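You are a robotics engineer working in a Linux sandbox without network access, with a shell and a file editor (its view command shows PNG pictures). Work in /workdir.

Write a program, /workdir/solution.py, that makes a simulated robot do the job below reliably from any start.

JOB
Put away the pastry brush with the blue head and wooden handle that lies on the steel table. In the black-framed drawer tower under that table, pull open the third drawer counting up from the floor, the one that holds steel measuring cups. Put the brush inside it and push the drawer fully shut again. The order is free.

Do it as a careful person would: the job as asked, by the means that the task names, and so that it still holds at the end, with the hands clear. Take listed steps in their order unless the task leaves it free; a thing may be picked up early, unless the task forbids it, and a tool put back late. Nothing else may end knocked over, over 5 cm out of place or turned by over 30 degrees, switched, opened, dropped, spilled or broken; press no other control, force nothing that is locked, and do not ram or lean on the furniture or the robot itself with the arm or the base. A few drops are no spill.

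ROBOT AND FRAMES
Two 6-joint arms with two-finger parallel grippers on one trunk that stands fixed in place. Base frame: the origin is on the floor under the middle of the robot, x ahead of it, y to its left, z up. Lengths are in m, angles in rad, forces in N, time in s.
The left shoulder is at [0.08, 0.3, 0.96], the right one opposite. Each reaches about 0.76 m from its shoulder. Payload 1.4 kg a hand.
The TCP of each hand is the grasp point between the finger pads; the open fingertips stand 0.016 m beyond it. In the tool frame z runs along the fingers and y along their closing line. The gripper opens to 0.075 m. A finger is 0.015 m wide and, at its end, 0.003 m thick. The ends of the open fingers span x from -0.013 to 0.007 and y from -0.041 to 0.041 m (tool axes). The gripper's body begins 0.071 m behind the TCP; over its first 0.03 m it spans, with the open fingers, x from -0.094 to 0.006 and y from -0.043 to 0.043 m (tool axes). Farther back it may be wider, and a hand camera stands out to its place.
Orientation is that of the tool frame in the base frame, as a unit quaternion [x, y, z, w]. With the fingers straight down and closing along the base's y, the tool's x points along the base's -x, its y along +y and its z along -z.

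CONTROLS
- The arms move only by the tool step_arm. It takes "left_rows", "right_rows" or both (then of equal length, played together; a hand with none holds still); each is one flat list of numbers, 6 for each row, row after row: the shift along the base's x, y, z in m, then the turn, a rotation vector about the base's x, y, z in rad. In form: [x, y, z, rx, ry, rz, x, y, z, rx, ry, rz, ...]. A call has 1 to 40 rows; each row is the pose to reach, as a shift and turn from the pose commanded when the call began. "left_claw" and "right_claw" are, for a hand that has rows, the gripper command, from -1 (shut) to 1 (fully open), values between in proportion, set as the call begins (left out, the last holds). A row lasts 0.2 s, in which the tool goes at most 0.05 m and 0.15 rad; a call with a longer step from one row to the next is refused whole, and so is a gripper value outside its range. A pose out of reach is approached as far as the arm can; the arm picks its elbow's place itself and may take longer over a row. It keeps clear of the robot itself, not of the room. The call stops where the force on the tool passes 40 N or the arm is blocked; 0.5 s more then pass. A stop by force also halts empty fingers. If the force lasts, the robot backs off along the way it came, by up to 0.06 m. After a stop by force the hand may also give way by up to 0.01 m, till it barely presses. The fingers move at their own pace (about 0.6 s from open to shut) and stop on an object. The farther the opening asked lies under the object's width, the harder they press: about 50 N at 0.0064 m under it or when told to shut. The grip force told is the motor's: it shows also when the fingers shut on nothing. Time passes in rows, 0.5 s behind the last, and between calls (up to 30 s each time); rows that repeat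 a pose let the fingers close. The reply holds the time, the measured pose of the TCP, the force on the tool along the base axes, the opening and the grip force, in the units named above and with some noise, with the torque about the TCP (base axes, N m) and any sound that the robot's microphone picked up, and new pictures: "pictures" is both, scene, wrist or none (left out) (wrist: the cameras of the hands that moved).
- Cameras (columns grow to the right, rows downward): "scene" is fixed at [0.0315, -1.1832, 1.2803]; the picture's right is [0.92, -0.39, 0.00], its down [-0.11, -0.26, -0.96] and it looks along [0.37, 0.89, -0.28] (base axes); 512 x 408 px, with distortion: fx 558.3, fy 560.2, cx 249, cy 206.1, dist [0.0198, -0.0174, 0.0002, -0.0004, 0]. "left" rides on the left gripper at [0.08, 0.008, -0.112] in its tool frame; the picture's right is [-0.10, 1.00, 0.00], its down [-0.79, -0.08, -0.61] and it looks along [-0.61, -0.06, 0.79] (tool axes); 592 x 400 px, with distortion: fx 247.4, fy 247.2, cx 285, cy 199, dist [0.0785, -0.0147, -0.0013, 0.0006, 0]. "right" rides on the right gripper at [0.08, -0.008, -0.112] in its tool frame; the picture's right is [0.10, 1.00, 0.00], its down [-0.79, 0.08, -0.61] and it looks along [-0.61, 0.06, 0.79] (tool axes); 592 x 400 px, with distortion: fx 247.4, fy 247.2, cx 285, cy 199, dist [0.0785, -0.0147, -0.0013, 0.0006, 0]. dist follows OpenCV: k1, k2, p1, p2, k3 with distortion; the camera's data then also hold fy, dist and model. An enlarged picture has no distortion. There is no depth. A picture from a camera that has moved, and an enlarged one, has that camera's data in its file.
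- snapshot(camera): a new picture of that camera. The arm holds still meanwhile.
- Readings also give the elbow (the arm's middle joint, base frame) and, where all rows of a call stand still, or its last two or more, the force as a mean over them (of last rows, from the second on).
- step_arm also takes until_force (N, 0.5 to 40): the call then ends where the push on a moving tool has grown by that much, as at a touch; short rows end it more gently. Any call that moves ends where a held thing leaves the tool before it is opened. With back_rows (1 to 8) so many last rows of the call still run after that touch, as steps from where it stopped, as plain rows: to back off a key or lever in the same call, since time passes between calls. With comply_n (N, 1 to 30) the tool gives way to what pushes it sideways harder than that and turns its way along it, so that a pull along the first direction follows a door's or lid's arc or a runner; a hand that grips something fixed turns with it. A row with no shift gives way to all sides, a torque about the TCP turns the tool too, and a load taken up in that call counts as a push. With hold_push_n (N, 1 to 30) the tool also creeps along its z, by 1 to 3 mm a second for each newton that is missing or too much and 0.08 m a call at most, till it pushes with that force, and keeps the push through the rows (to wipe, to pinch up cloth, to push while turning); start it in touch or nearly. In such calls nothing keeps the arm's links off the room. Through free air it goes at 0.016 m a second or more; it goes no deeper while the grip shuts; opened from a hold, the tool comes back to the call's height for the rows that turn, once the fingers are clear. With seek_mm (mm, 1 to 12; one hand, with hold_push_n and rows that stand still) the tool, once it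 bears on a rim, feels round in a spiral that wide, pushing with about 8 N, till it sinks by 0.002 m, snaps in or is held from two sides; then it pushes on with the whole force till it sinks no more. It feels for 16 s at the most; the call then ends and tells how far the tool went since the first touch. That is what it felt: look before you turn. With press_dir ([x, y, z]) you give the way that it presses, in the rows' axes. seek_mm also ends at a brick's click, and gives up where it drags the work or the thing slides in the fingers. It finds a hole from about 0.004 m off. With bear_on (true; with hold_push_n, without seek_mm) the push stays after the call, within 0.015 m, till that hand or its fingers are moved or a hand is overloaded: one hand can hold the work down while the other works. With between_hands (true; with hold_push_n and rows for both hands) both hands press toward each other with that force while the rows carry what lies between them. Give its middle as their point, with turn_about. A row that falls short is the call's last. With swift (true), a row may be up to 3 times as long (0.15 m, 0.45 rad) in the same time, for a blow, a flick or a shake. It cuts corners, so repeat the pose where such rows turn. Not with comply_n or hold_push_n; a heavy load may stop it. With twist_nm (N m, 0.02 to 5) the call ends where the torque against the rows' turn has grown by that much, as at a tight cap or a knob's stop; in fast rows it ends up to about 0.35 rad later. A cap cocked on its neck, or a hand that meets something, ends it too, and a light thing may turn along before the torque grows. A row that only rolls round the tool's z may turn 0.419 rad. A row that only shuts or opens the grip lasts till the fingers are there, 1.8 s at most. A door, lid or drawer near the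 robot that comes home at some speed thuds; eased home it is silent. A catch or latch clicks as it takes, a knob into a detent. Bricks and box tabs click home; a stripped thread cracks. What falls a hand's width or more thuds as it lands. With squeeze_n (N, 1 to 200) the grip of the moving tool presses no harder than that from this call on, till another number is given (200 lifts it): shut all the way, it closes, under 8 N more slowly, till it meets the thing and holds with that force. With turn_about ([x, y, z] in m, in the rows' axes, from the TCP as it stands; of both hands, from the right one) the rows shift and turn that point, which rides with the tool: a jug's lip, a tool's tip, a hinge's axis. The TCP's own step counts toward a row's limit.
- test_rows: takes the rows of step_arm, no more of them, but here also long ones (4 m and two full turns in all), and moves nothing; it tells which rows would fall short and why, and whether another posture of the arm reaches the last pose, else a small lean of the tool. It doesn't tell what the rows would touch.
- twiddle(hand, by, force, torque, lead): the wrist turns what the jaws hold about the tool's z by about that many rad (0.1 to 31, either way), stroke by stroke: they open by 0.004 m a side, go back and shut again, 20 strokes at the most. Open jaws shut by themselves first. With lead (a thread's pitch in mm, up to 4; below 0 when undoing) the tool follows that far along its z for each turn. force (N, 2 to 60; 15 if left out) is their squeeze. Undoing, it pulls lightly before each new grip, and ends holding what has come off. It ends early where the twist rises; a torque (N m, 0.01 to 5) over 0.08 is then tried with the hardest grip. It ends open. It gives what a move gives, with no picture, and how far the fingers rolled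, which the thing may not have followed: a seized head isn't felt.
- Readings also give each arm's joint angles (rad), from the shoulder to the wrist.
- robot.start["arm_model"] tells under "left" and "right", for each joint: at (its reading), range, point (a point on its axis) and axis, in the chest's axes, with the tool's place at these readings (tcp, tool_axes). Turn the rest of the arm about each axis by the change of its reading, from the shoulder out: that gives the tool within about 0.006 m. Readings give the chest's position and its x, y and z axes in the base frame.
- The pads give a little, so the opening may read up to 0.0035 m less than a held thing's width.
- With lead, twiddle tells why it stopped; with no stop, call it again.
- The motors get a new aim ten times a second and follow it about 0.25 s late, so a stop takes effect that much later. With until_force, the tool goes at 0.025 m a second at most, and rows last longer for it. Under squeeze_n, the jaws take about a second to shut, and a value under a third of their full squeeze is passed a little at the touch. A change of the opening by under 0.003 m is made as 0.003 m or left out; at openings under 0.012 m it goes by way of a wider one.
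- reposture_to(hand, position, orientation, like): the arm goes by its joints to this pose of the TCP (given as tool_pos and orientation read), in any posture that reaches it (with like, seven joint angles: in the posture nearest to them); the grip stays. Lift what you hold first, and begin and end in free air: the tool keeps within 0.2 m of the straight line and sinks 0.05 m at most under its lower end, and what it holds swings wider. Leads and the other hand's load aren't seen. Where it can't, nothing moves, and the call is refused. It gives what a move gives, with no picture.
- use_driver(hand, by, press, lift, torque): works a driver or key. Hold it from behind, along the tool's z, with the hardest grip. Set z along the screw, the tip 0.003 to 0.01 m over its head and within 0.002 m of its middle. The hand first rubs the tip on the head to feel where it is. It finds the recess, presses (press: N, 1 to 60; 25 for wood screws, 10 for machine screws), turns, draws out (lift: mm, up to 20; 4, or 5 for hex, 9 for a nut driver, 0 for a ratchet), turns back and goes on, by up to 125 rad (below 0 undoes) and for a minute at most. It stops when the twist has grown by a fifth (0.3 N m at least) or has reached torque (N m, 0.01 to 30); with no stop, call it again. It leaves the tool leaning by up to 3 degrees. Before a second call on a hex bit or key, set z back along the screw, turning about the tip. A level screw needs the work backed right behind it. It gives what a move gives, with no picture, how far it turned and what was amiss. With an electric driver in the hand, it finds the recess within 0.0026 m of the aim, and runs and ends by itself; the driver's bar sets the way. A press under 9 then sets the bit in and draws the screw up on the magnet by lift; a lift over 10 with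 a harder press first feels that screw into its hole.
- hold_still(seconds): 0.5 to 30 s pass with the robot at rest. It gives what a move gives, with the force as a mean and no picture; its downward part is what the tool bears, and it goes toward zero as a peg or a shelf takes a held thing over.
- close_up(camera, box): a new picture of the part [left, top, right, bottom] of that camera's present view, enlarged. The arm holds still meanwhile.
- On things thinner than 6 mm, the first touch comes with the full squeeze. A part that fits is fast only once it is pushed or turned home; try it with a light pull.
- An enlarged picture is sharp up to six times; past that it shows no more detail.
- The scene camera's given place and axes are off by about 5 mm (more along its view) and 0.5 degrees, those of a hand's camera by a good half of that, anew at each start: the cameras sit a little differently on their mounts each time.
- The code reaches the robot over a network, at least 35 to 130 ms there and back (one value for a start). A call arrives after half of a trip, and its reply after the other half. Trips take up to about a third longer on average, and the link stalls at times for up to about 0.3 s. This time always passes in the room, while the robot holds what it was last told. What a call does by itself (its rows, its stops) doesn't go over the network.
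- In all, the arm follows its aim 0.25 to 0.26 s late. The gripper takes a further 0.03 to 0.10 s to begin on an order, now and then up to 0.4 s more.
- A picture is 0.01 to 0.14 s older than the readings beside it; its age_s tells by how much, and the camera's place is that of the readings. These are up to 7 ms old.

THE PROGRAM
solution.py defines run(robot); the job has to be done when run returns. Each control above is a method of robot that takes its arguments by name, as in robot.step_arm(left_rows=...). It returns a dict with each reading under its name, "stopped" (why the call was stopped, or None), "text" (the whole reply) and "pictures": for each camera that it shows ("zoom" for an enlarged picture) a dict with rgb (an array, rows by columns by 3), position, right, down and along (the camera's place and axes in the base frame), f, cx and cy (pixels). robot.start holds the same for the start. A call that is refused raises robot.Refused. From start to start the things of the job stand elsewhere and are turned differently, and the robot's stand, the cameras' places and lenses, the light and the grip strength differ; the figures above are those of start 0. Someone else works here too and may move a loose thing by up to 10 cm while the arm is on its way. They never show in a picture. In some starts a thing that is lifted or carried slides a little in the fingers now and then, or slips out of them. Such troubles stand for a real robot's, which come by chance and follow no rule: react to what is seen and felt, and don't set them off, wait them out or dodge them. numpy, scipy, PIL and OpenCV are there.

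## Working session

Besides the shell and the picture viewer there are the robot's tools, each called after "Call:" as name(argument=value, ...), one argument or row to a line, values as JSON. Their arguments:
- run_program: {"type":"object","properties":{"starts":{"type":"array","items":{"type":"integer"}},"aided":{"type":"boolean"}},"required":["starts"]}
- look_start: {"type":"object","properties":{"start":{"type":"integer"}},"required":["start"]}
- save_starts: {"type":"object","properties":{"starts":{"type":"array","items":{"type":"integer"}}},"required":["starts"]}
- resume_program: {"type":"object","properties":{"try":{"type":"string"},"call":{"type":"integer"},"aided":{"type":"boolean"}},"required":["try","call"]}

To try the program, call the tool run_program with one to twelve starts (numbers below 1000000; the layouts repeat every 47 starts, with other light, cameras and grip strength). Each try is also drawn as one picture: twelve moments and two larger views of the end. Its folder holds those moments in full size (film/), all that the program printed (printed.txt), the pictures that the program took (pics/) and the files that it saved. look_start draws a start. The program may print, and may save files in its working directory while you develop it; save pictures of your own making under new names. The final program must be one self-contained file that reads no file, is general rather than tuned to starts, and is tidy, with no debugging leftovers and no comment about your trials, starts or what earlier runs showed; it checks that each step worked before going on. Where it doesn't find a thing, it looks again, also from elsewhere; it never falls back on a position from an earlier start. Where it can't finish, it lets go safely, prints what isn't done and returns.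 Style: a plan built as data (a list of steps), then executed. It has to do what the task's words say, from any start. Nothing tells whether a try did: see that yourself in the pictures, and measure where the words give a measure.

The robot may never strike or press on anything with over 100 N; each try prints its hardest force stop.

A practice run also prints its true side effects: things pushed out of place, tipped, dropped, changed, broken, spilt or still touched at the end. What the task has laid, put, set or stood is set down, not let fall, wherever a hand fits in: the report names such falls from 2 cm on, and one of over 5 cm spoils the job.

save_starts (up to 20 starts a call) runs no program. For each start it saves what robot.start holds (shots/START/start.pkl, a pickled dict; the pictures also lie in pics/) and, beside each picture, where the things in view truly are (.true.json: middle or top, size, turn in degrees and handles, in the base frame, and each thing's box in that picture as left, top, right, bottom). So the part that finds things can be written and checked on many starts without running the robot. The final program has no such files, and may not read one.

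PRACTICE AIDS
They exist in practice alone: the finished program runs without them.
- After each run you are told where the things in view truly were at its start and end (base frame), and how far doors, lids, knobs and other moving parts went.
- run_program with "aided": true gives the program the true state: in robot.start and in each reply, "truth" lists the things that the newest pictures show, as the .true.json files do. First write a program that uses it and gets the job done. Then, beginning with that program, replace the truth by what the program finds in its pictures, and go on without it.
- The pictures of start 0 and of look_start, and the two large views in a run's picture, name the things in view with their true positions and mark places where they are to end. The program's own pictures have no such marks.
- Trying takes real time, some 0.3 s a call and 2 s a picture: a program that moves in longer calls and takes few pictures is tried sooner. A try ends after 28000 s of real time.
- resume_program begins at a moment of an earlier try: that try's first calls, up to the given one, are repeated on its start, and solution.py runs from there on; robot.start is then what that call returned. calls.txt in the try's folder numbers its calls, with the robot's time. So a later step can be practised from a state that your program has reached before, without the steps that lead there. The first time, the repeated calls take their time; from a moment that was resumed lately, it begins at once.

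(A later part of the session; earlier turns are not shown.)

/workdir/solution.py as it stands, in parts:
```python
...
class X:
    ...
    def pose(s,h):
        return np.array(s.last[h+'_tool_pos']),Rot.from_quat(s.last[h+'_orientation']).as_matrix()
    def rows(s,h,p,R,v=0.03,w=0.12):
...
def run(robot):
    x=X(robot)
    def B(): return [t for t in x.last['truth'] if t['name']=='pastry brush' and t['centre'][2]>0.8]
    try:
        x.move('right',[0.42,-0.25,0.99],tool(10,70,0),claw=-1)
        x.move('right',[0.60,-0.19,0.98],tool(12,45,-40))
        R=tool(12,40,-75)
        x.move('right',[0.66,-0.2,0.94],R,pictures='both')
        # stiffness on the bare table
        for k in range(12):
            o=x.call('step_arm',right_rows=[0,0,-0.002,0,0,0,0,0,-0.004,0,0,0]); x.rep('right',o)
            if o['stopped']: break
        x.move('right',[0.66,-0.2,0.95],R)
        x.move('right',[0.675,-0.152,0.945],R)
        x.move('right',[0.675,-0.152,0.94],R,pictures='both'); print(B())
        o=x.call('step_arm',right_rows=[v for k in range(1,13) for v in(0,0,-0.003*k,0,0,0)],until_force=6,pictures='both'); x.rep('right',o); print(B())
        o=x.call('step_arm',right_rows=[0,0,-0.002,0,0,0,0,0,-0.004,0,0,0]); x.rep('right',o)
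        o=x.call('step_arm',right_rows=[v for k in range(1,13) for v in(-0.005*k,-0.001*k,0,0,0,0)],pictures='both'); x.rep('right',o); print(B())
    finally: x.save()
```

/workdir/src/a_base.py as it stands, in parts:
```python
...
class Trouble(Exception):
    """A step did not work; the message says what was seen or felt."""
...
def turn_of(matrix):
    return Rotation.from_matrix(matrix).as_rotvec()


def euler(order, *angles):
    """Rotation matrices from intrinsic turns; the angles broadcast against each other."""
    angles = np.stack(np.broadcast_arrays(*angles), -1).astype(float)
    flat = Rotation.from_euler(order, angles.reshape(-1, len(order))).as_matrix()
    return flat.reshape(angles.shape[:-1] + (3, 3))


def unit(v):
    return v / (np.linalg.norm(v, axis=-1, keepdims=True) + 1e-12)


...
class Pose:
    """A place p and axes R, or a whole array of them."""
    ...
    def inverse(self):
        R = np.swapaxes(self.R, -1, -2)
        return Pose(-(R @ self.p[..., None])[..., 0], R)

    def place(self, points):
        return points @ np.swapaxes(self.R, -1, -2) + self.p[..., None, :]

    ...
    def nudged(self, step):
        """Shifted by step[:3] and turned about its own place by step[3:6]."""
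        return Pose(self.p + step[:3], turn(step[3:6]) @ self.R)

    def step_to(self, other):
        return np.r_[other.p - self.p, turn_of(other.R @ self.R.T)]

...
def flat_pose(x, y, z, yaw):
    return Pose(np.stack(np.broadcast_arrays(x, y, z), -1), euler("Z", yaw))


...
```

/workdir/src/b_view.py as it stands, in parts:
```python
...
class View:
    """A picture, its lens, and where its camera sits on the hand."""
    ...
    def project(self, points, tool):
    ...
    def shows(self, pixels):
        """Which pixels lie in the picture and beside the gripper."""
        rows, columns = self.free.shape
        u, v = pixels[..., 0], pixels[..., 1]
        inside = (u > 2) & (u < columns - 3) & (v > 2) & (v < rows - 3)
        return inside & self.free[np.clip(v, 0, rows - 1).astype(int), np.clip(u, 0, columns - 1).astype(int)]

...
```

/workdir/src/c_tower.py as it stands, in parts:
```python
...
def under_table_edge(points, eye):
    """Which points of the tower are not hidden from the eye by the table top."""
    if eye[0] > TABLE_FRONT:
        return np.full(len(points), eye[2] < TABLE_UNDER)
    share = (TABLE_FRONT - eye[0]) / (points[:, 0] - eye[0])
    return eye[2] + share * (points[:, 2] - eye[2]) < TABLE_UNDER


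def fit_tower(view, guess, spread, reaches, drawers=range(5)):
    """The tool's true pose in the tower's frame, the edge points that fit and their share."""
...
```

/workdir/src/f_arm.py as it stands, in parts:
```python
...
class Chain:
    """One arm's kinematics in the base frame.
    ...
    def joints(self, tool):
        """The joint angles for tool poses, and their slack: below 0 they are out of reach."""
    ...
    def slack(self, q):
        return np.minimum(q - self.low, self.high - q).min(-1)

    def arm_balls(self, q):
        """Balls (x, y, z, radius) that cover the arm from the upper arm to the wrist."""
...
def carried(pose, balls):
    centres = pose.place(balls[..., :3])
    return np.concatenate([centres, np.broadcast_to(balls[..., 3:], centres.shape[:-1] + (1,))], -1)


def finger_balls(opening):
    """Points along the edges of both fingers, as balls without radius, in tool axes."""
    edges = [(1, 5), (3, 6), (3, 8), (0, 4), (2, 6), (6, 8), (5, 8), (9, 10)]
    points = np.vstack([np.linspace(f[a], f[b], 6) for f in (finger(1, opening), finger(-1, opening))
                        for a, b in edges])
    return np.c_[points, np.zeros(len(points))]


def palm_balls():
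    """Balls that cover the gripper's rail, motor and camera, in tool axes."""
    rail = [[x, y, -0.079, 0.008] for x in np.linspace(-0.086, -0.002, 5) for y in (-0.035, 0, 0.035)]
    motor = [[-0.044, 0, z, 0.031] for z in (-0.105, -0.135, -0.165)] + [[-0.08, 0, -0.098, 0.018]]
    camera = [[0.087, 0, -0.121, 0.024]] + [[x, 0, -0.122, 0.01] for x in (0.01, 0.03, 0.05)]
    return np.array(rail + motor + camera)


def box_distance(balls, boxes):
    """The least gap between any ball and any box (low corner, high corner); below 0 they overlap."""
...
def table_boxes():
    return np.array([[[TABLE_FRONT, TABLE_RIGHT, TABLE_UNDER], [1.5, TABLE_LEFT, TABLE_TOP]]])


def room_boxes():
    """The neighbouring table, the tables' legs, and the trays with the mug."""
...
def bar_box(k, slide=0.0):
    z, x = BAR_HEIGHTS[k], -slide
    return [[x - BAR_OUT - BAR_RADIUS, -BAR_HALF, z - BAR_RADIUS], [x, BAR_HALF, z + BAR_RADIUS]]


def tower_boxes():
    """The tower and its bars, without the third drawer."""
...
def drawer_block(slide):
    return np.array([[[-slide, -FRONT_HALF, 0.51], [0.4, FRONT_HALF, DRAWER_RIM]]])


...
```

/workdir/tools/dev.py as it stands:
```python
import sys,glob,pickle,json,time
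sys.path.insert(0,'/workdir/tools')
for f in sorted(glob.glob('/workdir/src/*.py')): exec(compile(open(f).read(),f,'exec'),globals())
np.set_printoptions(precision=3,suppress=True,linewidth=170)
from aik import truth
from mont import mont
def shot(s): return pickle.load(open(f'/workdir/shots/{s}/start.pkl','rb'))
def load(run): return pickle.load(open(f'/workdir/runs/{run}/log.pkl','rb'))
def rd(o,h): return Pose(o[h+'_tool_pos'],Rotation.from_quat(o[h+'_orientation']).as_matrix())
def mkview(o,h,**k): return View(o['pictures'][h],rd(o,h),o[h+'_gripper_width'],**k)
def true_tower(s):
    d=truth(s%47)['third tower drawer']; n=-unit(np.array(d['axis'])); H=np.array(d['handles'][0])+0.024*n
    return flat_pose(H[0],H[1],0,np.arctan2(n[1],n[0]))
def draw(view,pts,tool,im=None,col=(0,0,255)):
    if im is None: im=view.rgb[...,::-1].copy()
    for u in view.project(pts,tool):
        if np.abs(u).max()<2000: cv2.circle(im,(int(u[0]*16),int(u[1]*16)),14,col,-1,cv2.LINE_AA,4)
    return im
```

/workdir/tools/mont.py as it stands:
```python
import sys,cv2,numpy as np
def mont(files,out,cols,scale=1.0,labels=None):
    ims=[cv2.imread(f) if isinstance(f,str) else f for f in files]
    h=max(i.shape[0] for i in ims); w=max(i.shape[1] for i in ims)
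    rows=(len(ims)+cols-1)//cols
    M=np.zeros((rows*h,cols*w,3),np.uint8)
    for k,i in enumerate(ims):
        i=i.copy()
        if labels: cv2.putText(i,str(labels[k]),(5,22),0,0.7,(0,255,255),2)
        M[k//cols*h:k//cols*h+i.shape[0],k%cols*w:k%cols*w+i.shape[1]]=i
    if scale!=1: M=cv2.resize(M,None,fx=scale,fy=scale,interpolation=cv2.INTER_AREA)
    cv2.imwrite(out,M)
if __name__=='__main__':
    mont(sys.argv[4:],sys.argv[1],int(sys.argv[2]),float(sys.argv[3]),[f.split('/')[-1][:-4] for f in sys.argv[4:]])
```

View /workdir/view/a.png

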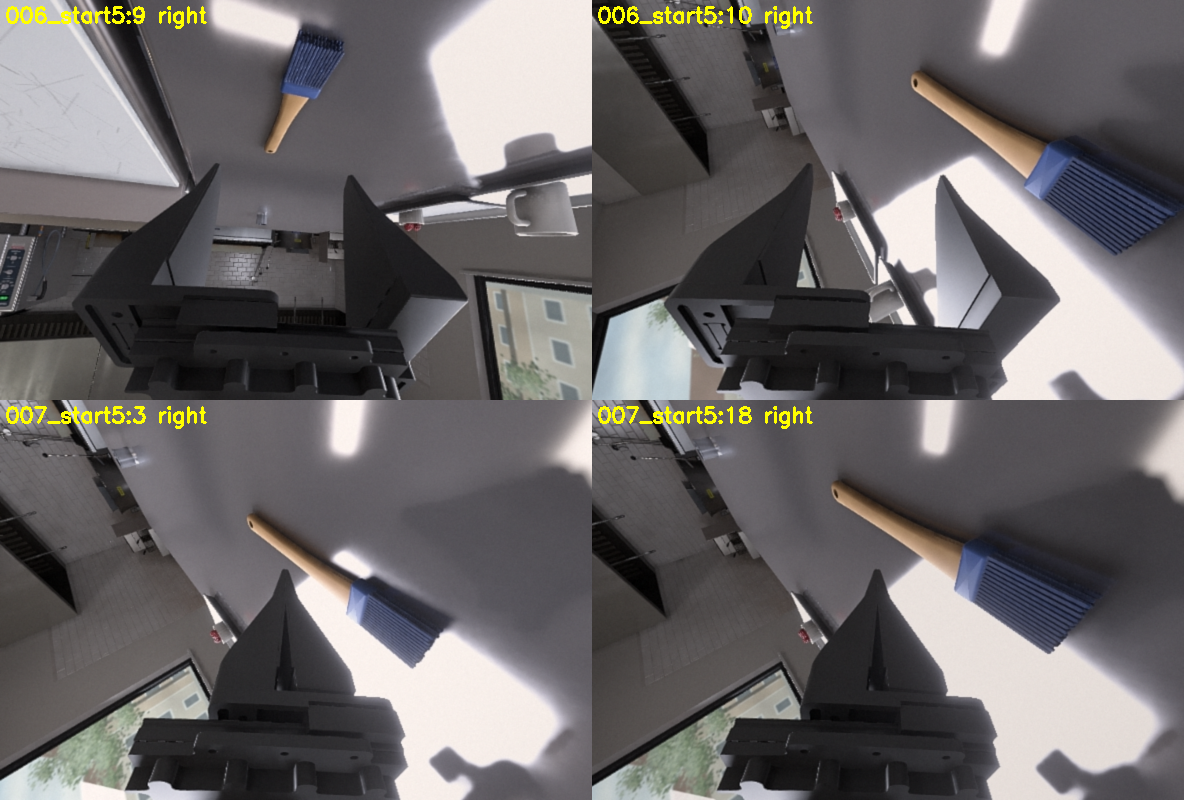

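```bash
cd /workdir; cat > tools/rec.py <<'E'


# ---- practice recorder (not part of the final program)
import pickle as _pickle
class _Recorder:
    def __init__(s, robot):
        s._r = robot; s.start = robot.start; s.Refused = robot.Refused; s.log = [('start', {}, robot.start)]; s.notes = []
    def __getattr__(s, name):
        f = getattr(s._r, name)
        def call(**k):
            o = f(**k); s.log.append((name, k, o)); return o
        return call
_run = run
def run(robot):
    np.set_printoptions(precision=4, suppress=True, linewidth=170)
    r = _Recorder(robot)
    try: _run(r)
    finally:
        _pickle.dump(r.log, open('log.pkl', 'wb')); _pickle.dump(r.notes, open('notes.pkl', 'wb'))
E
cat > exp6.py <<'E'

def reading(o, h): return Pose(o[h + '_tool_pos'], Rotation.from_quat(o[h + '_orientation']).as_matrix())
def joint_line(a, b, step=0.04):
    return np.linspace(a, b, int(np.abs(b - a).max() / step) + 2)
class A:
    def __init__(s, robot, h):
        s.r, s.h, s.c = robot, h, Chain(robot.start, h); s.o = robot.start
        s.aim = reading(s.o, h); s.q = s.c.joints(s.aim)[0]
    def gap(s, q):
        tool = s.c.tool(q)
        balls = np.concatenate([s.c.arm_balls(q), carried(tool, np.vstack([finger_balls(0.075), palm_balls()]))], -2)
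        local = balls.copy(); local[..., :3] = s.T.inverse().place(balls[..., :3])
        oq = s.other.q; ob = np.concatenate([s.other.c.arm_balls(oq), carried(s.other.c.tool(oq), np.vstack([finger_balls(0.075)[::6], palm_balls()]))], -2)
        d = (np.linalg.norm(balls[..., None, :3] - ob[:, :3], axis=-1) - balls[..., None, 3] - ob[:, 3]).min((-1, -2))
        boxes = np.vstack([table_boxes(), room_boxes(), tower_boxes(), drawer_block(0), [bar_box(2)]])
        return np.minimum.reduce([box_distance(local, boxes), box_distance(balls, [BENCH]) + 0.005, d - 0.02, s.c.slack(q) * 0.5])
    def route(s, goal):
        start = s.q; gap = min(0.04, s.gap(start) - 0.005, s.gap(goal) - 0.005)
        free = lambda a, b: s.gap(joint_line(a, b)).min() >= gap
        if free(start, goal): return [start, goal]
        trees = [[start]], [[goal]]; rng = np.random.default_rng(0)
        for spread in np.linspace(0.1, 0.8, 400):
            via = start + (goal - start) * rng.random() + spread * rng.normal(size=6)
            if s.gap(via) < gap: continue
            links = [next((b for b in t if free(b[-1], via)), None) for t in trees]
            if all(links): return links[0] + [via] + links[1][::-1]
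            for t, l in zip(trees, links):
                if l: t.append(l + [via])
        raise Trouble('no route')
    def travel(s, goal, **k):
        r = s.route(goal); fine = np.vstack([joint_line(a, b, 0.005) for a, b in zip(r, r[1:])])
        P = s.c.tool(fine)
        cost = np.maximum(np.linalg.norm(np.diff(P.p, axis=0), axis=1) / 0.035, np.linalg.norm(turn_of(P.R[1:] @ np.swapaxes(P.R[:-1], 1, 2)), axis=1) / 0.11)
        cum = np.r_[0, np.cumsum(cost)]; n = int(cum[-1]) + 1
        marks = np.r_[np.arange(1, n), n - 0.3, n] * cum[-1] / n
        idx = np.minimum(np.searchsorted(cum, marks), len(fine) - 1)
        first = np.concatenate([idx[:1]])
        poses = [P[i] for i in idx]
        if np.linalg.norm(s.aim.p - poses[0].p) > 0.045: poses = [P[0]] + poses
        for c in range(0, len(poses), 38):
            part = poses[c:c + 38]; last = c + 38 >= len(poses)
            rows = [float(x) for p in part + [part[-1]] * last for x in s.aim.step_to(p)]
            s.o = s.r.step_arm(**{s.h + '_rows': rows}, **(k if last else {}))
            s.aim = part[-1]; s.q = s.c.joints(reading(s.o, s.h))[0]
            if s.o['stopped']:
                print('STOP', s.o['stopped']); s.aim = reading(s.o, s.h); break
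        s.r.notes.append((len(s.r.log) - 1, s.h, r, s.q))
        print(len(s.r.log) - 1, s.h, len(r), 'lag', goal - s.q, 'dir', np.sign(r[-1] - r[-2]), 'mm', 1000 * (reading(s.o, s.h).p - s.aim.p))
def run(robot):
    d = [t for t in robot.start['truth'] if t['name'] == 'third tower drawer'][0]
    n = -unit(np.array(d['axis'])); H = np.array(d['handles'][0]) + 0.024 * n
    T = flat_pose(H[0], H[1], 0, np.arctan2(n[1], n[0]))
    L, R = A(robot, 'left'), A(robot, 'right'); L.other, R.other = R, L; L.T = R.T = T
    home = R.q.copy(); rng = np.random.default_rng(1)
    mount = View(robot.start['pictures']['right'], R.aim, 0.075)
    good = []
    while len(good) < 18:
        p = np.array([rng.uniform(-0.32, -0.08), rng.uniform(-0.3, 0.1), rng.uniform(0.5, 0.85)])
        tool = T @ Pose(p, euler('ZYZ', rng.uniform(-0.3, 1.2), np.pi / 2 + rng.uniform(0.1, 1.5), rng.uniform(-1.9, 1.9)))
        q, sl = R.c.joints(tool)
        if sl < 0.15 or R.gap(q) < 0.045: continue
        t = T.inverse() @ tool; cam = t @ mount.mount
        vis = mount.shows(mount.project(TOWER_OUTLINE[0], t)) & under_table_edge(TOWER_OUTLINE[0], cam.p) & ((TOWER_OUTLINE[0] - cam.p) @ cam.R[:, 2] > 0.1)
        if vis.sum() > 170: good.append(q)
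    cur = R.q
    while good:
        k = int(np.argmin([np.abs(g - cur).sum() for g in good])); cur = good.pop(k)
        R.travel(cur, pictures='wrist')
    for x, y, z, yaw, pitch, roll in [(0.42, -0.22, 1.13, 15, 65, 0), (0.47, -0.2, 1.08, 15, 62, -85), (0.5, -0.15, 1.05, 20, 62, 0), (0.55, -0.17, 1.0, 15, 55, 60), (0.6, -0.17, 0.98, 15, 50, 0)]:
        tool = Pose([x, y, z], euler('ZYZ', np.radians(yaw), np.radians(90 + pitch), np.radians(roll)))
        q, sl = R.c.joints(tool); print(sl, R.gap(q))
        if sl > 0.02: R.travel(q, pictures='wrist')
E
cat > tools/build.sh <<'E'
#!/bin/bash
# usage: build.sh [experiment file]; "final" leaves the recorder out
cd /workdir
if [ "$1" = final ]; then cat src/*.py > solution.py; else cat src/*.py $1 tools/rec.py > solution.py; fi
python -m py_compile solution.py && wc -l solution.py
E
chmod +x tools/build.sh; tools/build.sh exp6.py
```

```text
524 solution.py
```

Call:
run_program(
  starts=[8,36],
  aided=true,
)

```text
start 8: the program ran to its end; ended at 61 s after 22 calls; force stops 0; side effects: none; picture: runs/008_start8/film.png
truly, at the start (base frame, m): third tower drawer middle [0.85, 0.036, 0.541], slid to 0.0 (shut 0.0, open 0.27); pastry brush middle [0.677, -0.162, 0.906], turned -169.0 degrees; small tray middle [0.68, 0.315, 0.912], turned -93.0 degrees; mug middle [0.74, 0.256, 0.948], turned -90.0 degrees
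truly, at the end (base frame, m): third tower drawer middle [0.85, 0.036, 0.541], slid to 0.0 (shut 0.0, open 0.27); pastry brush middle [0.677, -0.162, 0.906], turned -169.0 degrees; small tray middle [0.68, 0.315, 0.912], turned -93.0 degrees; mug middle [0.74, 0.256, 0.948], turned -90.0 degrees; spoon middle [0.8, -0.004, 0.754], turned 2.0 degrees; top tower drawer middle [0.85, 0.036, 0.755], slid to 0.0 (shut 0.0, open 0.27)
truly, parts that move: third tower drawer slides from 0 (shut) to 270 (open) mm: 0 at the start, 0 to 0 on the way, 0 at the end; fourth tower drawer slides from 0 (shut) to 270 (open) mm: 0 at the start, 0 to 0 on the way, 0 at the end; top tower drawer slides from 0 (shut) to 270 (open) mm: 0 at the start, 0 to 0 on the way, 0 at the end; second tower drawer slides from 0 (shut) to 270 (open) mm: 0 at the start, 0 to 0 on the way, 0 at the end
4  0.4323  1.0534]
4 right 2 lag [-0.0054  0.0061  0.0043 -0.0065 -0.0108 -0.0059] dir [-1.  1.  1. -1. -1. -1.] mm [2.2503 1.7282 1.5986]
5 right 2 lag [-0.0035 -0.0135  0.0083  0.0033  0.002  -0.0062] dir [-1. -1.  1.  1.  1. -1.] mm [-0.2185  1.9029 -3.002 ]
6 right 2 lag [-0.0092 -0.0154 -0.0038  0.0111 -0.0078 -0.0125] dir [-1. -1. -1.  1. -1. -1.] mm [-3.4388  1.7013 -5.0447]
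7 right 2 lag [-0.0048 -0.0119 -0.0018 -0.0075 -0.0081  0.0066] dir [-1. -1. -1. -1. -1.  1.] mm [-3.3441  1.4995 -5.8484]
8 right 3 lag [ 0.0029  0.0038  0.0099 -0.0012  0.0058  0.0098] dir [1. 1. 1. 1. 1. 1.] mm [4.0738 1.8938 3.5896]
9 right 2 lag [-0.0022  0.0076 -0.0072  0.0112  0.0104  0.007 ] dir [-1.  1. -1.  1.  1.  1.] mm [-0.282   2.6151  1.7692]
10 right 2 lag [ 0.0075  0.0084  0.0091 -0.011   0.0083  0.0113] dir [ 1.  1.  1. -1.  1.  1.] mm [4.1652 0.6129 3.8208]
11 right 2 lag [ 0.0072  0.0146 -0.0196  0.0162  0.0119  0.0074] dir [ 1.  1. -1.  1.  1.  1.] mm [ 1.5736 -1.3918  3.513 ]
12 right 2 lag [-0.0023  0.0086  0.0039 -0.0028  0.0011  0.0053] dir [-1.  1.  1. -1. -1. -1.] mm [1.4869 3.8219 4.4906]
13 right 2 lag [ 0.0076  0.0048  0.015   0.0018  0.0031 -0.0004] dir [ 1.  1.  1.  1. -1. -1.] mm [7.2204 3.8562 5.6462]
14 right 2 lag [-0.0047 -0.0074  0.0046 -0.0045 -0.0073  0.0044] dir [-1. -1.  1.  1. -1.  1.] mm [-1.8779  0.5033 -3.565 ]
15 right 3 lag [-0.001   0.0063 -0.0137  0.0088 -0.0018 -0.0033] dir [-1. -1. -1.  1. -1. -1.] mm [-1.287  -0.0604  0.8236]
16 right 2 lag [ 0.0035 -0.0192  0.0114 -0.0131  0.0087 -0.0058] dir [ 1. -1.  1. -1.  1. -1.] mm [-0.5053 -1.9592 -9.9145]
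17 right 2 lag [-0.0022  0.0136  0.002  -0.0091  0.0069  0.0026] dir [1. 1. 1. 1. 1. 1.] mm [2.0328 5.1495 3.7306]
18 right 2 lag [-0.007  -0.019   0.0131  0.0013 -0.0147 -0.0073] dir [-1. -1.  1.  1. -1. -1.] mm [-0.4452  1.3194 -4.0852]
-0.036923879090951184 -0.018461939545475592
0.38866878907076186 0.17030050865082738
19 right 4 lag [ 0.0004 -0.0101 -0.0154  0.0152  0.0059  0.0021] dir [-1. -1. -1.  1.  1. -1.] mm [ 2.   1.6 -8. ]
0.2958826743141971 0.1334208624215218
20 right 2 lag [-0.0029 -0.0046  0.0198 -0.0081 -0.0045  0.0059] dir [-1.  1. -1.  1. -1.  1.] mm [1.  0.7 3.4]
0.7637656539072084 0.06476841328601501
21 right 2 lag [-0.0026 -0.0166  0.009  -0.0038 -0.0013  0.0089] dir [-1. -1.  1. -1. -1.  1.] mm [ 1.1  1.1 -5.4]
0.6156537718560023 0.06324377564229067
22 right 2 lag [ 0.0023  0.014  -0.0087  0.006   0.0044 -0.0067] dir [ 1.  1. -1. -1.  1. -1.] mm [-0.6 -0.4  5. ]

start 36: the program ran to its end; ended at 70 s after 22 calls; force stops 0; side effects: none; picture: runs/008_start36/film.png
truly, at the start (base frame, m): third tower drawer middle [0.8, -0.014, 0.541], slid to 0.0 (shut 0.0, open 0.27); pastry brush middle [0.627, -0.034, 0.906], turned 64.0 degrees; small tray middle [0.766, 0.335, 0.912], turned -93.0 degrees; mug middle [0.826, 0.276, 0.948], turned -90.0 degrees; glass jar middle [0.65, -0.48, 0.58], turned -90.0 degrees
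truly, at the end (base frame, m): third tower drawer middle [0.8, -0.014, 0.541], slid to 0.0 (shut 0.0, open 0.27); pastry brush middle [0.627, -0.034, 0.906], turned 64.0 degrees; small tray middle [0.766, 0.335, 0.912], turned -93.0 degrees; pastry brush middle [0.78, -0.064, 0.656], turned 6.0 degrees; fourth tower drawer middle [0.8, -0.014, 0.66], slid to 0.0 (shut 0.0, open 0.27); mug middle [0.826, 0.276, 0.948], turned -90.0 degrees
truly, parts that move: third tower drawer slides from 0 (shut) to 270 (open) mm: 0 at the start, 0 to 0 on the way, 0 at the end; top tower drawer slides from 0 (shut) to 270 (open) mm: 0 at the start, 0 to 0 on the way, 0 at the end; fourth tower drawer slides from 0 (shut) to 270 (open) mm: 0 at the start, 0 to 0 on the way, 0 at the end
4 right 2 lag [-0.0014  0.0085 -0.0056 -0.0026 -0.0045  0.0039] dir [-1.  1. -1. -1. -1.  1.] mm [-0.0974 -0.5677  1.7534]
5 right 2 lag [-0.0047  0.0096 -0.0071 -0.0004 -0.0082  0.0053] dir [-1.  1. -1. -1. -1.  1.] mm [-0.1498  0.047   2.0976]
6 right 2 lag [-0.0023  0.0086  0.0017 -0.006   0.0041  0.0083] dir [-1.  1. -1. -1.  1.  1.] mm [1.9892 2.0711 1.7933]
7 right 2 lag [-0.0036  0.0133  0.0013 -0.0129 -0.0069  0.006 ] dir [-1.  1. -1. -1. -1.  1.] mm [3.2301 1.3487 2.0031]
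8 right 2 lag [-0.005   0.0079  0.0017 -0.0132 -0.0051 -0.0011] dir [-1.  1.  1. -1. -1. -1.] mm [1.4221 1.0033 0.435 ]
9 right 2 lag [-0.0051 -0.0139  0.0027 -0.0063 -0.0113 -0.007 ] dir [-1. -1.  1. -1. -1. -1.] mm [-4.6213  1.1066 -4.7516]
10 right 2 lag [ 0.0048 -0.0149  0.0004  0.009   0.0055 -0.0021] dir [ 1. -1.  1.  1.  1. -1.] mm [-2.9377 -1.7718 -3.5778]
11 right 2 lag [ 0.0057 -0.0122 -0.0051  0.0102  0.0105 -0.0059] dir [ 1. -1. -1.  1.  1. -1.] mm [-2.2452 -2.5806 -4.9852]
12 right 2 lag [ 0.0058  0.017  -0.0111 -0.009   0.0128 -0.0074] dir [ 1.  1. -1. -1.  1. -1.] mm [ 1.6947 -0.3592  3.1855]
13 right 4 lag [-0.0074 -0.0136  0.0053  0.0065 -0.0095  0.003 ] dir [-1. -1.  1.  1. -1.  1.] mm [ 1.0284  0.6633 -2.6023]
14 right 2 lag [-0.0038 -0.0105 -0.0006  0.004  -0.0094 -0.0024] dir [-1. -1.  1. -1. -1.  1.] mm [-1.7388 -0.3987 -2.9447]
15 right 2 lag [-0.0031 -0.0103 -0.004   0.0009 -0.0047  0.0024] dir [-1. -1. -1.  1. -1.  1.] mm [-2.4441  1.5995 -4.0484]
16 right 3 lag [ 0.0022  0.0085 -0.0017 -0.0045  0.0029  0.0043] dir [ 1.  1. -1. -1.  1.  1.] mm [ 0.118  -0.1849  2.0692]
17 right 2 lag [ 0.0035  0.0114 -0.0096 -0.0015  0.0066  0.0019] dir [ 1.  1. -1. -1.  1.  1.] mm [-1.6447 -1.1922  2.1106]
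18 right 2 lag [ 0.0027  0.0133  0.0008 -0.0072  0.0032  0.0054] dir [ 1.  1.  1. -1.  1.  1.] mm [2.2652 0.9129 3.7208]
-0.03754774184825105 -0.018773870924125524
0.3883160476445666 0.1511879332423426
19 right 5 lag [ 0.0049  0.0122 -0.0087 -0.0039  0.0034 -0.0072] dir [ 1.  1.  1. -1.  1. -1.] mm [-3.2 -2.7  1.1]
0.29552567015634357 0.13258653757475602
20 right 2 lag [-0.0024  0.0053  0.0023 -0.0021 -0.0026  0.0038] dir [-1.  1. -1.  1. -1.  1.] mm [-0.8  0.3  2.9]
0.763401417854001 0.06476841328601524
21 right 2 lag [-0.0031 -0.01    0.     -0.0027 -0.0018  0.0039] dir [-1. -1.  1. -1. -1.  1.] mm [-0.6  1.1 -5.3]
0.6155172792093664 0.06324377564229067
22 right 2 lag [ 0.0036  0.0061  0.0025 -0.0041  0.0027 -0.0029] dir [ 1.  1. -1. -1.  1. -1.] mm [-0.2 -1.5  3.7]
```

```bash
cd /workdir; cat > tools/t_err.py <<'E'
from dev import *
for run,s in (('008_start8',8),('008_start36',36)):
    L=load(run); T=true_tower(s); c=Chain(L[0][2],'right'); ims=[]; D=[]
    for i,(n,k,o) in enumerate(L[:19]):
        v=mkview(o,'right'); r=rd(o,'right')
        best=None
        for tr in range(12):
            rng=np.random.default_rng(tr); g=(T.inverse()@r).nudged(np.r_[0,0,0,rng.normal(size=3)*0.05*(tr>0)])
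            f=fit_tower(v,g,[0.02]*3+[0.08]*3,(14,10,8,6,4,3,2,2))
            if best is None or f[1]>best[1]: best=f
        t=T@best[0]; q=c.joints(r)[0]; qt=c.joints(t)[0]; e=r.step_to(t)
        print(i,'n %3d %.2f'%best[1:],'q',q,'dp',np.round(e[:3]*1000,1),'dr',np.round(np.degrees(e[3:]),1),'tool',np.round(np.degrees(r.R.T@e[3:]),1),'dq',np.round(np.degrees(qt-q),1))
        ims.append(draw(v,TOWER_OUTLINE[0],best[0])); D.append((q,r,t,best[1]))
    mont(ims[1:13],f'/workdir/view/e{s}.png',4,0.7,list(range(1,13))); pickle.dump([(q,r.p,r.R,t.p,t.R,n) for q,r,t,n in D],open(f'/tmp/err{s}.pkl','wb'))
E
cd tools; python t_err.py
```

```text
0 n 202 1.00 q [-0.004  0.465  1.631  1.044 -0.006 -0.004] dp [ 1.3 18.3  3.4] dr [ 0.  -0.2 -3.4] tool [-0.  -0.2  3.4] dq [ 2.3 -0.1 -0.7  0.6 -0.   5.8]
1 n 221 0.99 q [ 0.318  0.678  2.24  -0.15   0.006  0.431] dp [-4.9 12.7  4.5] dr [ 1.2  0.2 -3.5] tool [ 0.1 -0.2  3.7] dq [ 2.1 -1.1  0.6  0.4  1.   5.7]
2 n 184 1.00 q [ 0.606  0.764  2.306 -0.556  0.145  0.205] dp [-5.2 13.8  5.7] dr [ 1.   1.  -3.4] tool [1.  0.6 3.5] dq [ 2.4 -1.1 -1.4  3.7  2.2  5.7]
3 n 179 1.00 q [ 0.574  1.043  2.193 -0.721  0.037  0.573] dp [-5.7  3.5  4.3] dr [ 1.3  0.8 -2.2] tool [0.1 0.  2.6] dq [ 0.8 -1.   1.3 -0.2  0.5  3.3]
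4 n 167 0.94 q [ 0.45   1.116  2.383 -1.288 -0.153  0.552] dp [-9.2 14.1  7.6] dr [ 1.   1.4 -2.9] tool [ 1.4 -0.4  3.1] dq [ 3.8 -2.   1.5  0.7  4.4  5.3]
5 n 174 0.96 q [ 0.318  0.914  2.479 -1.043 -0.123  0.045] dp [-10.5  13.7   7.3] dr [ 1.3  1.1 -3. ] tool [1.1 0.2 3.3] dq [ 3.5 -2.1  1.8  0.4  3.6  5.7]
6 n 231 1.00 q [ 0.17   0.509  2.38  -0.176 -0.387 -0.374] dp [-7.6 11.2  6.3] dr [ 0.7  1.  -3.1] tool [ 0.6 -0.2  3.3] dq [ 2.2 -2.1  1.7 -0.9  1.5  5.6]
7 n 225 0.99 q [-0.234  0.445  2.328 -0.196 -0.78   0.6  ] dp [-0.3  8.5  6.2] dr [ 1.4  1.4 -1.4] tool [-0.2  0.   2.4] dq [ 1.2 -1.3  0.8 -0.7  0.5  4. ]
8 n 241 1.00 q [ 0.512  0.539  2.288 -0.16  -0.154  1.165] dp [-0.4 -0.8  5. ] dr [ 1.   0.8 -2.1] tool [-0.2  0.1  2.4] dq [-0.3 -1.1  0.7  0.3 -0.3  2.2]
9 n 179 0.95 q [0.484 0.701 2.027 0.298 0.086 1.273] dp [-0.9  4.   4.2] dr [ 1.  -0.1 -2.4] tool [-0.5  0.4  2.6] dq [ 0.3 -0.9  0.6  0.  -0.5  2.8]
10 n 201 0.91 q [ 0.631  0.88   2.178 -0.563  0.157  1.399] dp [-3.6 -2.4  5.3] dr [ 1.8  0.6 -1.7] tool [-0.3  0.4  2.5] dq [-0.2 -1.3  1.9 -0.9 -0.5  2.3]
11 n 168 0.90 q [ 0.995  1.269  1.498 -0.221  0.684  1.594] dp [-5.8 -7.8  1.9] dr [ 2.1  0.6 -0.4] tool [-0.3  1.1  1.9] dq [-0.3 -1.9  4.7 -3.5 -1.3  1.2]
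12 n 161 0.90 q [ 0.855  1.518  1.759 -1.374  0.569  1.585] dp [-5.6 -4.   4.9] dr [2.2 0.9 0.4] tool [0.1 1.1 2.1] dq [-0.2 -1.   2.8 -1.8 -1.3  2.1]
13 n 175 0.99 q [ 0.886  1.583  1.809 -1.358  0.429  1.219] dp [-4.6 -5.8  4.2] dr [ 2.   1.2 -0.3] tool [-0.1  0.7  2.2] dq [-0.5 -0.7  2.6 -1.9 -1.1  2.1]
14 n 187 0.88 q [ 0.189  1.516  2.011 -1.135 -0.587  1.264] dp [-7.1  7.3  9.1] dr [ 1.   1.3 -2.4] tool [-0.3 -0.9  2.8] dq [ 1.9 -1.1  3.3 -3.7  2.1  4.7]
15 n 181 0.92 q [ 0.346  1.574  1.249 -0.424 -0.386  1.082] dp [-6.7 -2.9  5.1] dr [ 1.3  1.2 -1.4] tool [-0.3  0.2  2.2] dq [-0.2 -1.8  3.9 -2.3 -0.5  2.1]
16 n 172 0.95 q [ 0.792  1.429  1.522 -1.012  0.67  -1.542] dp [-4.4 -6.9 -1.7] dr [ 2.1 -0.1 -0.5] tool [ 0.3 -0.   2.2] dq [-0.2 -0.5  2.4 -2.3 -0.2  1.9]
17 n 210 0.94 q [ 0.96   1.444  1.864 -0.968  0.923 -1.016] dp [-5.9  4.5 -0.6] dr [ 2.2 -0.4 -2.1] tool [0.  1.  2.8] dq [ 1.2 -0.5 -0.9  3.4  1.6  5. ]
18 n 224 0.94 q [ 0.669  0.924  2.071 -0.56   0.456 -1.424] dp [-3.2  3.3  0.4] dr [ 1.9  0.2 -1.6] tool [-0.1 -0.2  2.5] dq [ 0.6 -0.4 -0.2  0.9  0.2  3.1]
0 n 186 1.00 q [-0.006  0.467  1.628  1.043 -0.004  0.006] dp [ 3.5 11.7 -0.2] dr [-1.9  0.8  6.7] tool [ 1.9  0.8 -6.7] dq [ 3.3  1.6 -2.1  1.4  1.9 -3.4]
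1 n 177 0.92 q [ 0.919  0.603  2.004  0.364  0.209 -0.496] dp [14.1  1.   4.1] dr [-4.8 -0.8  6.7] tool [ 1.2  2.7 -7.7] dq [ 0.1  2.2 -4.   3.6  2.5 -7.2]
2 n 191 0.97 q [ 0.604  0.662  2.459 -0.644  0.134 -0.263] dp [5.8 7.5 2.4] dr [-6.9 -1.4  4.2] tool [ 1.9  2.4 -7.6] dq [ 2.9  0.5 -3.9  5.4  4.3 -5. ]
3 n 189 0.96 q [ 0.558  0.713  2.588 -0.79   0.12   0.152] dp [ 6.5 10.1  1.7] dr [-6.9 -1.   4.1] tool [ 3.   1.5 -7.4] dq [ 3.9 -0.5 -4.6  7.4  5.1 -3.8]
4 n 157 0.97 q [ 0.51   1.036  2.466 -0.987 -0.     0.522] dp [ 4.   3.3 -1.8] dr [-6.4 -1.8  4.3] tool [ 3.1 -0.1 -7.3] dq [ 3.  -1.  -2.3  4.9  4.5 -4.8]
5 n 152 0.97 q [ 0.46   1.116  2.364 -0.99  -0.101  0.558] dp [ 6.4  0.9 -3.6] dr [-6.2 -2.2  4.4] tool [ 2.9 -0.  -7.3] dq [ 2.1 -0.8 -2.4  4.5  3.8 -5.8]
6 n 154 0.99 q [ 0.425  1.395  2.304 -1.081 -0.068  0.701] dp [ 4.7  2.8 -2.2] dr [-5.6 -1.8  4.9] tool [ 2.8 -0.8 -7.1] dq [ 2.9 -1.4 -1.6  4.   4.1 -4.6]
7 n 188 0.97 q [ 0.371  1.519  2.183 -1.234 -0.165  1.355] dp [ 2.7  2.2 -6.4] dr [-6.3 -2.3  4. ] tool [ 1.9 -2.4 -7.2] dq [ 2.3 -1.1 -1.2  3.2  4.2 -5.5]
8 n 198 0.88 q [ 0.023  1.53   2.189 -1.235 -0.698  1.112] dp [ 1.  13.9 -6.3] dr [-5.3 -4.   1.6] tool [ 1.4 -3.  -6. ] dq [ 5.1  0.2  0.7 -3.9  6.5 -1. ]
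9 n 187 0.95 q [-0.156  1.383  2.398 -1.276 -0.978 -0.13 ] dp [ 2.8 16.5 -3.9] dr [-4.7 -4.3  0.3] tool [ 3.1 -0.2 -5.6] dq [  6.3   2.3   1.7 -11.2   7.2   3.1]
10 n 169 0.95 q [ 0.349  1.234  2.412 -1.26  -0.145 -0.594] dp [5.2 6.8 0.2] dr [-6.4 -1.6  3.1] tool [ 1.3  2.8 -6.6] dq [ 3.6 -1.  -1.8  4.1  5.2 -4.1]
11 n 218 0.93 q [ 0.627  0.839  2.405 -0.816  0.411 -1.449] dp [8.7 9.6 2.1] dr [-7.6  0.5  3.9] tool [-1.5  2.1 -8.2] dq [ 1.4  0.7 -4.   5.6  2.9 -6.2]
12 n 167 0.89 q [ 0.791  1.312  1.902 -1.293  0.667 -1.54 ] dp [5.  2.2 1. ] dr [-9.  -0.3  0.7] tool [-0.8  1.6 -8.9] dq [ 0.1  1.  -2.5  2.5  1.7 -8.2]
13 n 184 0.93 q [-0.003  0.506  2.431 -0.009 -0.203 -1.599] dp [ 9.  -1.5  2.3] dr [-3.1 -0.2  7.4] tool [-1.4  1.4 -7.8] dq [ 0.5  0.6 -2.1  2.8  1.6 -7.5]
14 n 222 1.00 q [-0.005  0.389  2.587 -0.193 -0.452 -0.555] dp [ 2.9 11.4  0.8] dr [-4.2 -1.9  4.6] tool [ 1.5  1.9 -6.1] dq [ 5.  -0.7 -0.2 -0.3  4.1 -1.3]
15 n 217 1.00 q [-0.448  0.374  2.398  0.006 -0.882  0.324] dp [ 5.5 15.9 -5.1] dr [-4.9 -2.2  3.3] tool [ 2.1  0.1 -5.9] dq [ 4.7 -1.1  1.3 -4.   3.8 -0.2]
16 n 169 0.95 q [0.405 0.553 2.338 0.137 0.086 1.202] dp [3.1 0.4 1.5] dr [-3.8  0.3  6.8] tool [ 2.  -2.  -7.2] dq [ 1.8  0.9 -3.3  3.6  2.8 -5.4]
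17 n 186 0.94 q [0.596 0.629 2.24  0.097 0.137 1.34 ] dp [ 4.3 -2.8 -0.3] dr [-4.5 -0.2  6.6] tool [ 1.9 -2.3 -7.4] dq [ 0.9  1.2 -3.3  3.5  2.9 -6.4]
18 n 197 0.93 q [ 0.598  0.819  2.487 -0.816  0.139  1.374] dp [ 3.  -3.9 -4.2] dr [-6.8 -1.7  4.7] tool [ 1.8 -2.  -8. ] dq [ 0.8 -0.4 -2.   3.7  2.9 -7.2]
```

View /workdir/view/e8.png

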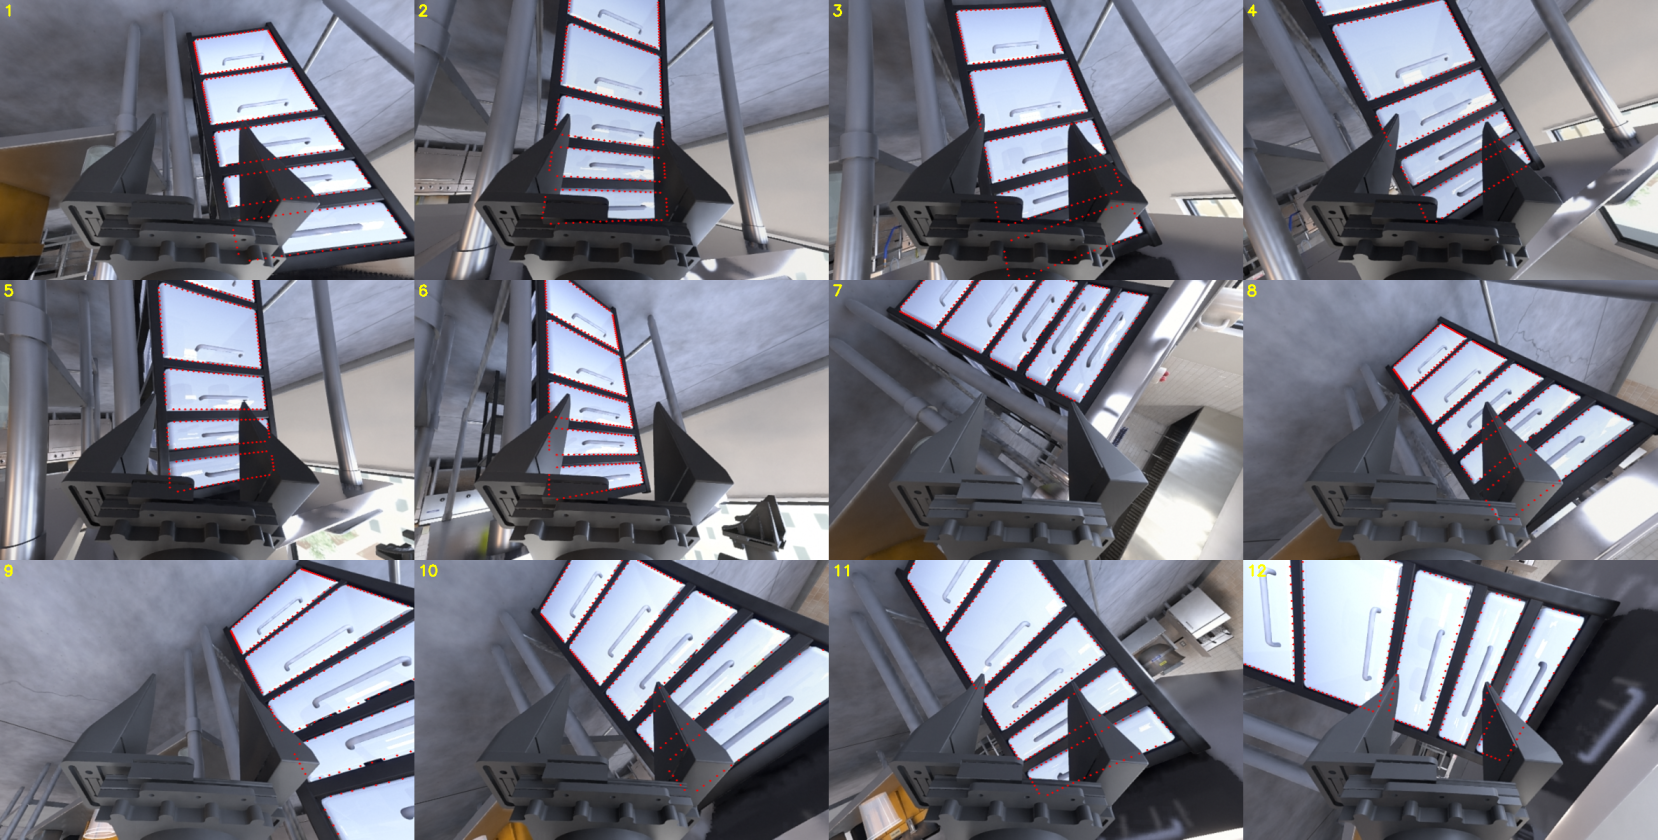

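```bash
cd /workdir; python - <<'E'
import sys; sys.path.insert(0,'tools')
from dev import *
L=load('008_start8'); M=load('008_start36')
c=lambda o,x,y:cv2.resize(o[2]['pictures']['right']['rgb'][y:y+150,x:x+200,::-1],None,fx=4,fy=4,interpolation=cv2.INTER_CUBIC)
mont([c(L[4],150,20),c(L[10],150,50),c(L[12],100,30),c(L[16],200,30)],'view/a.png',2)
E
```

```text
(no output)
```

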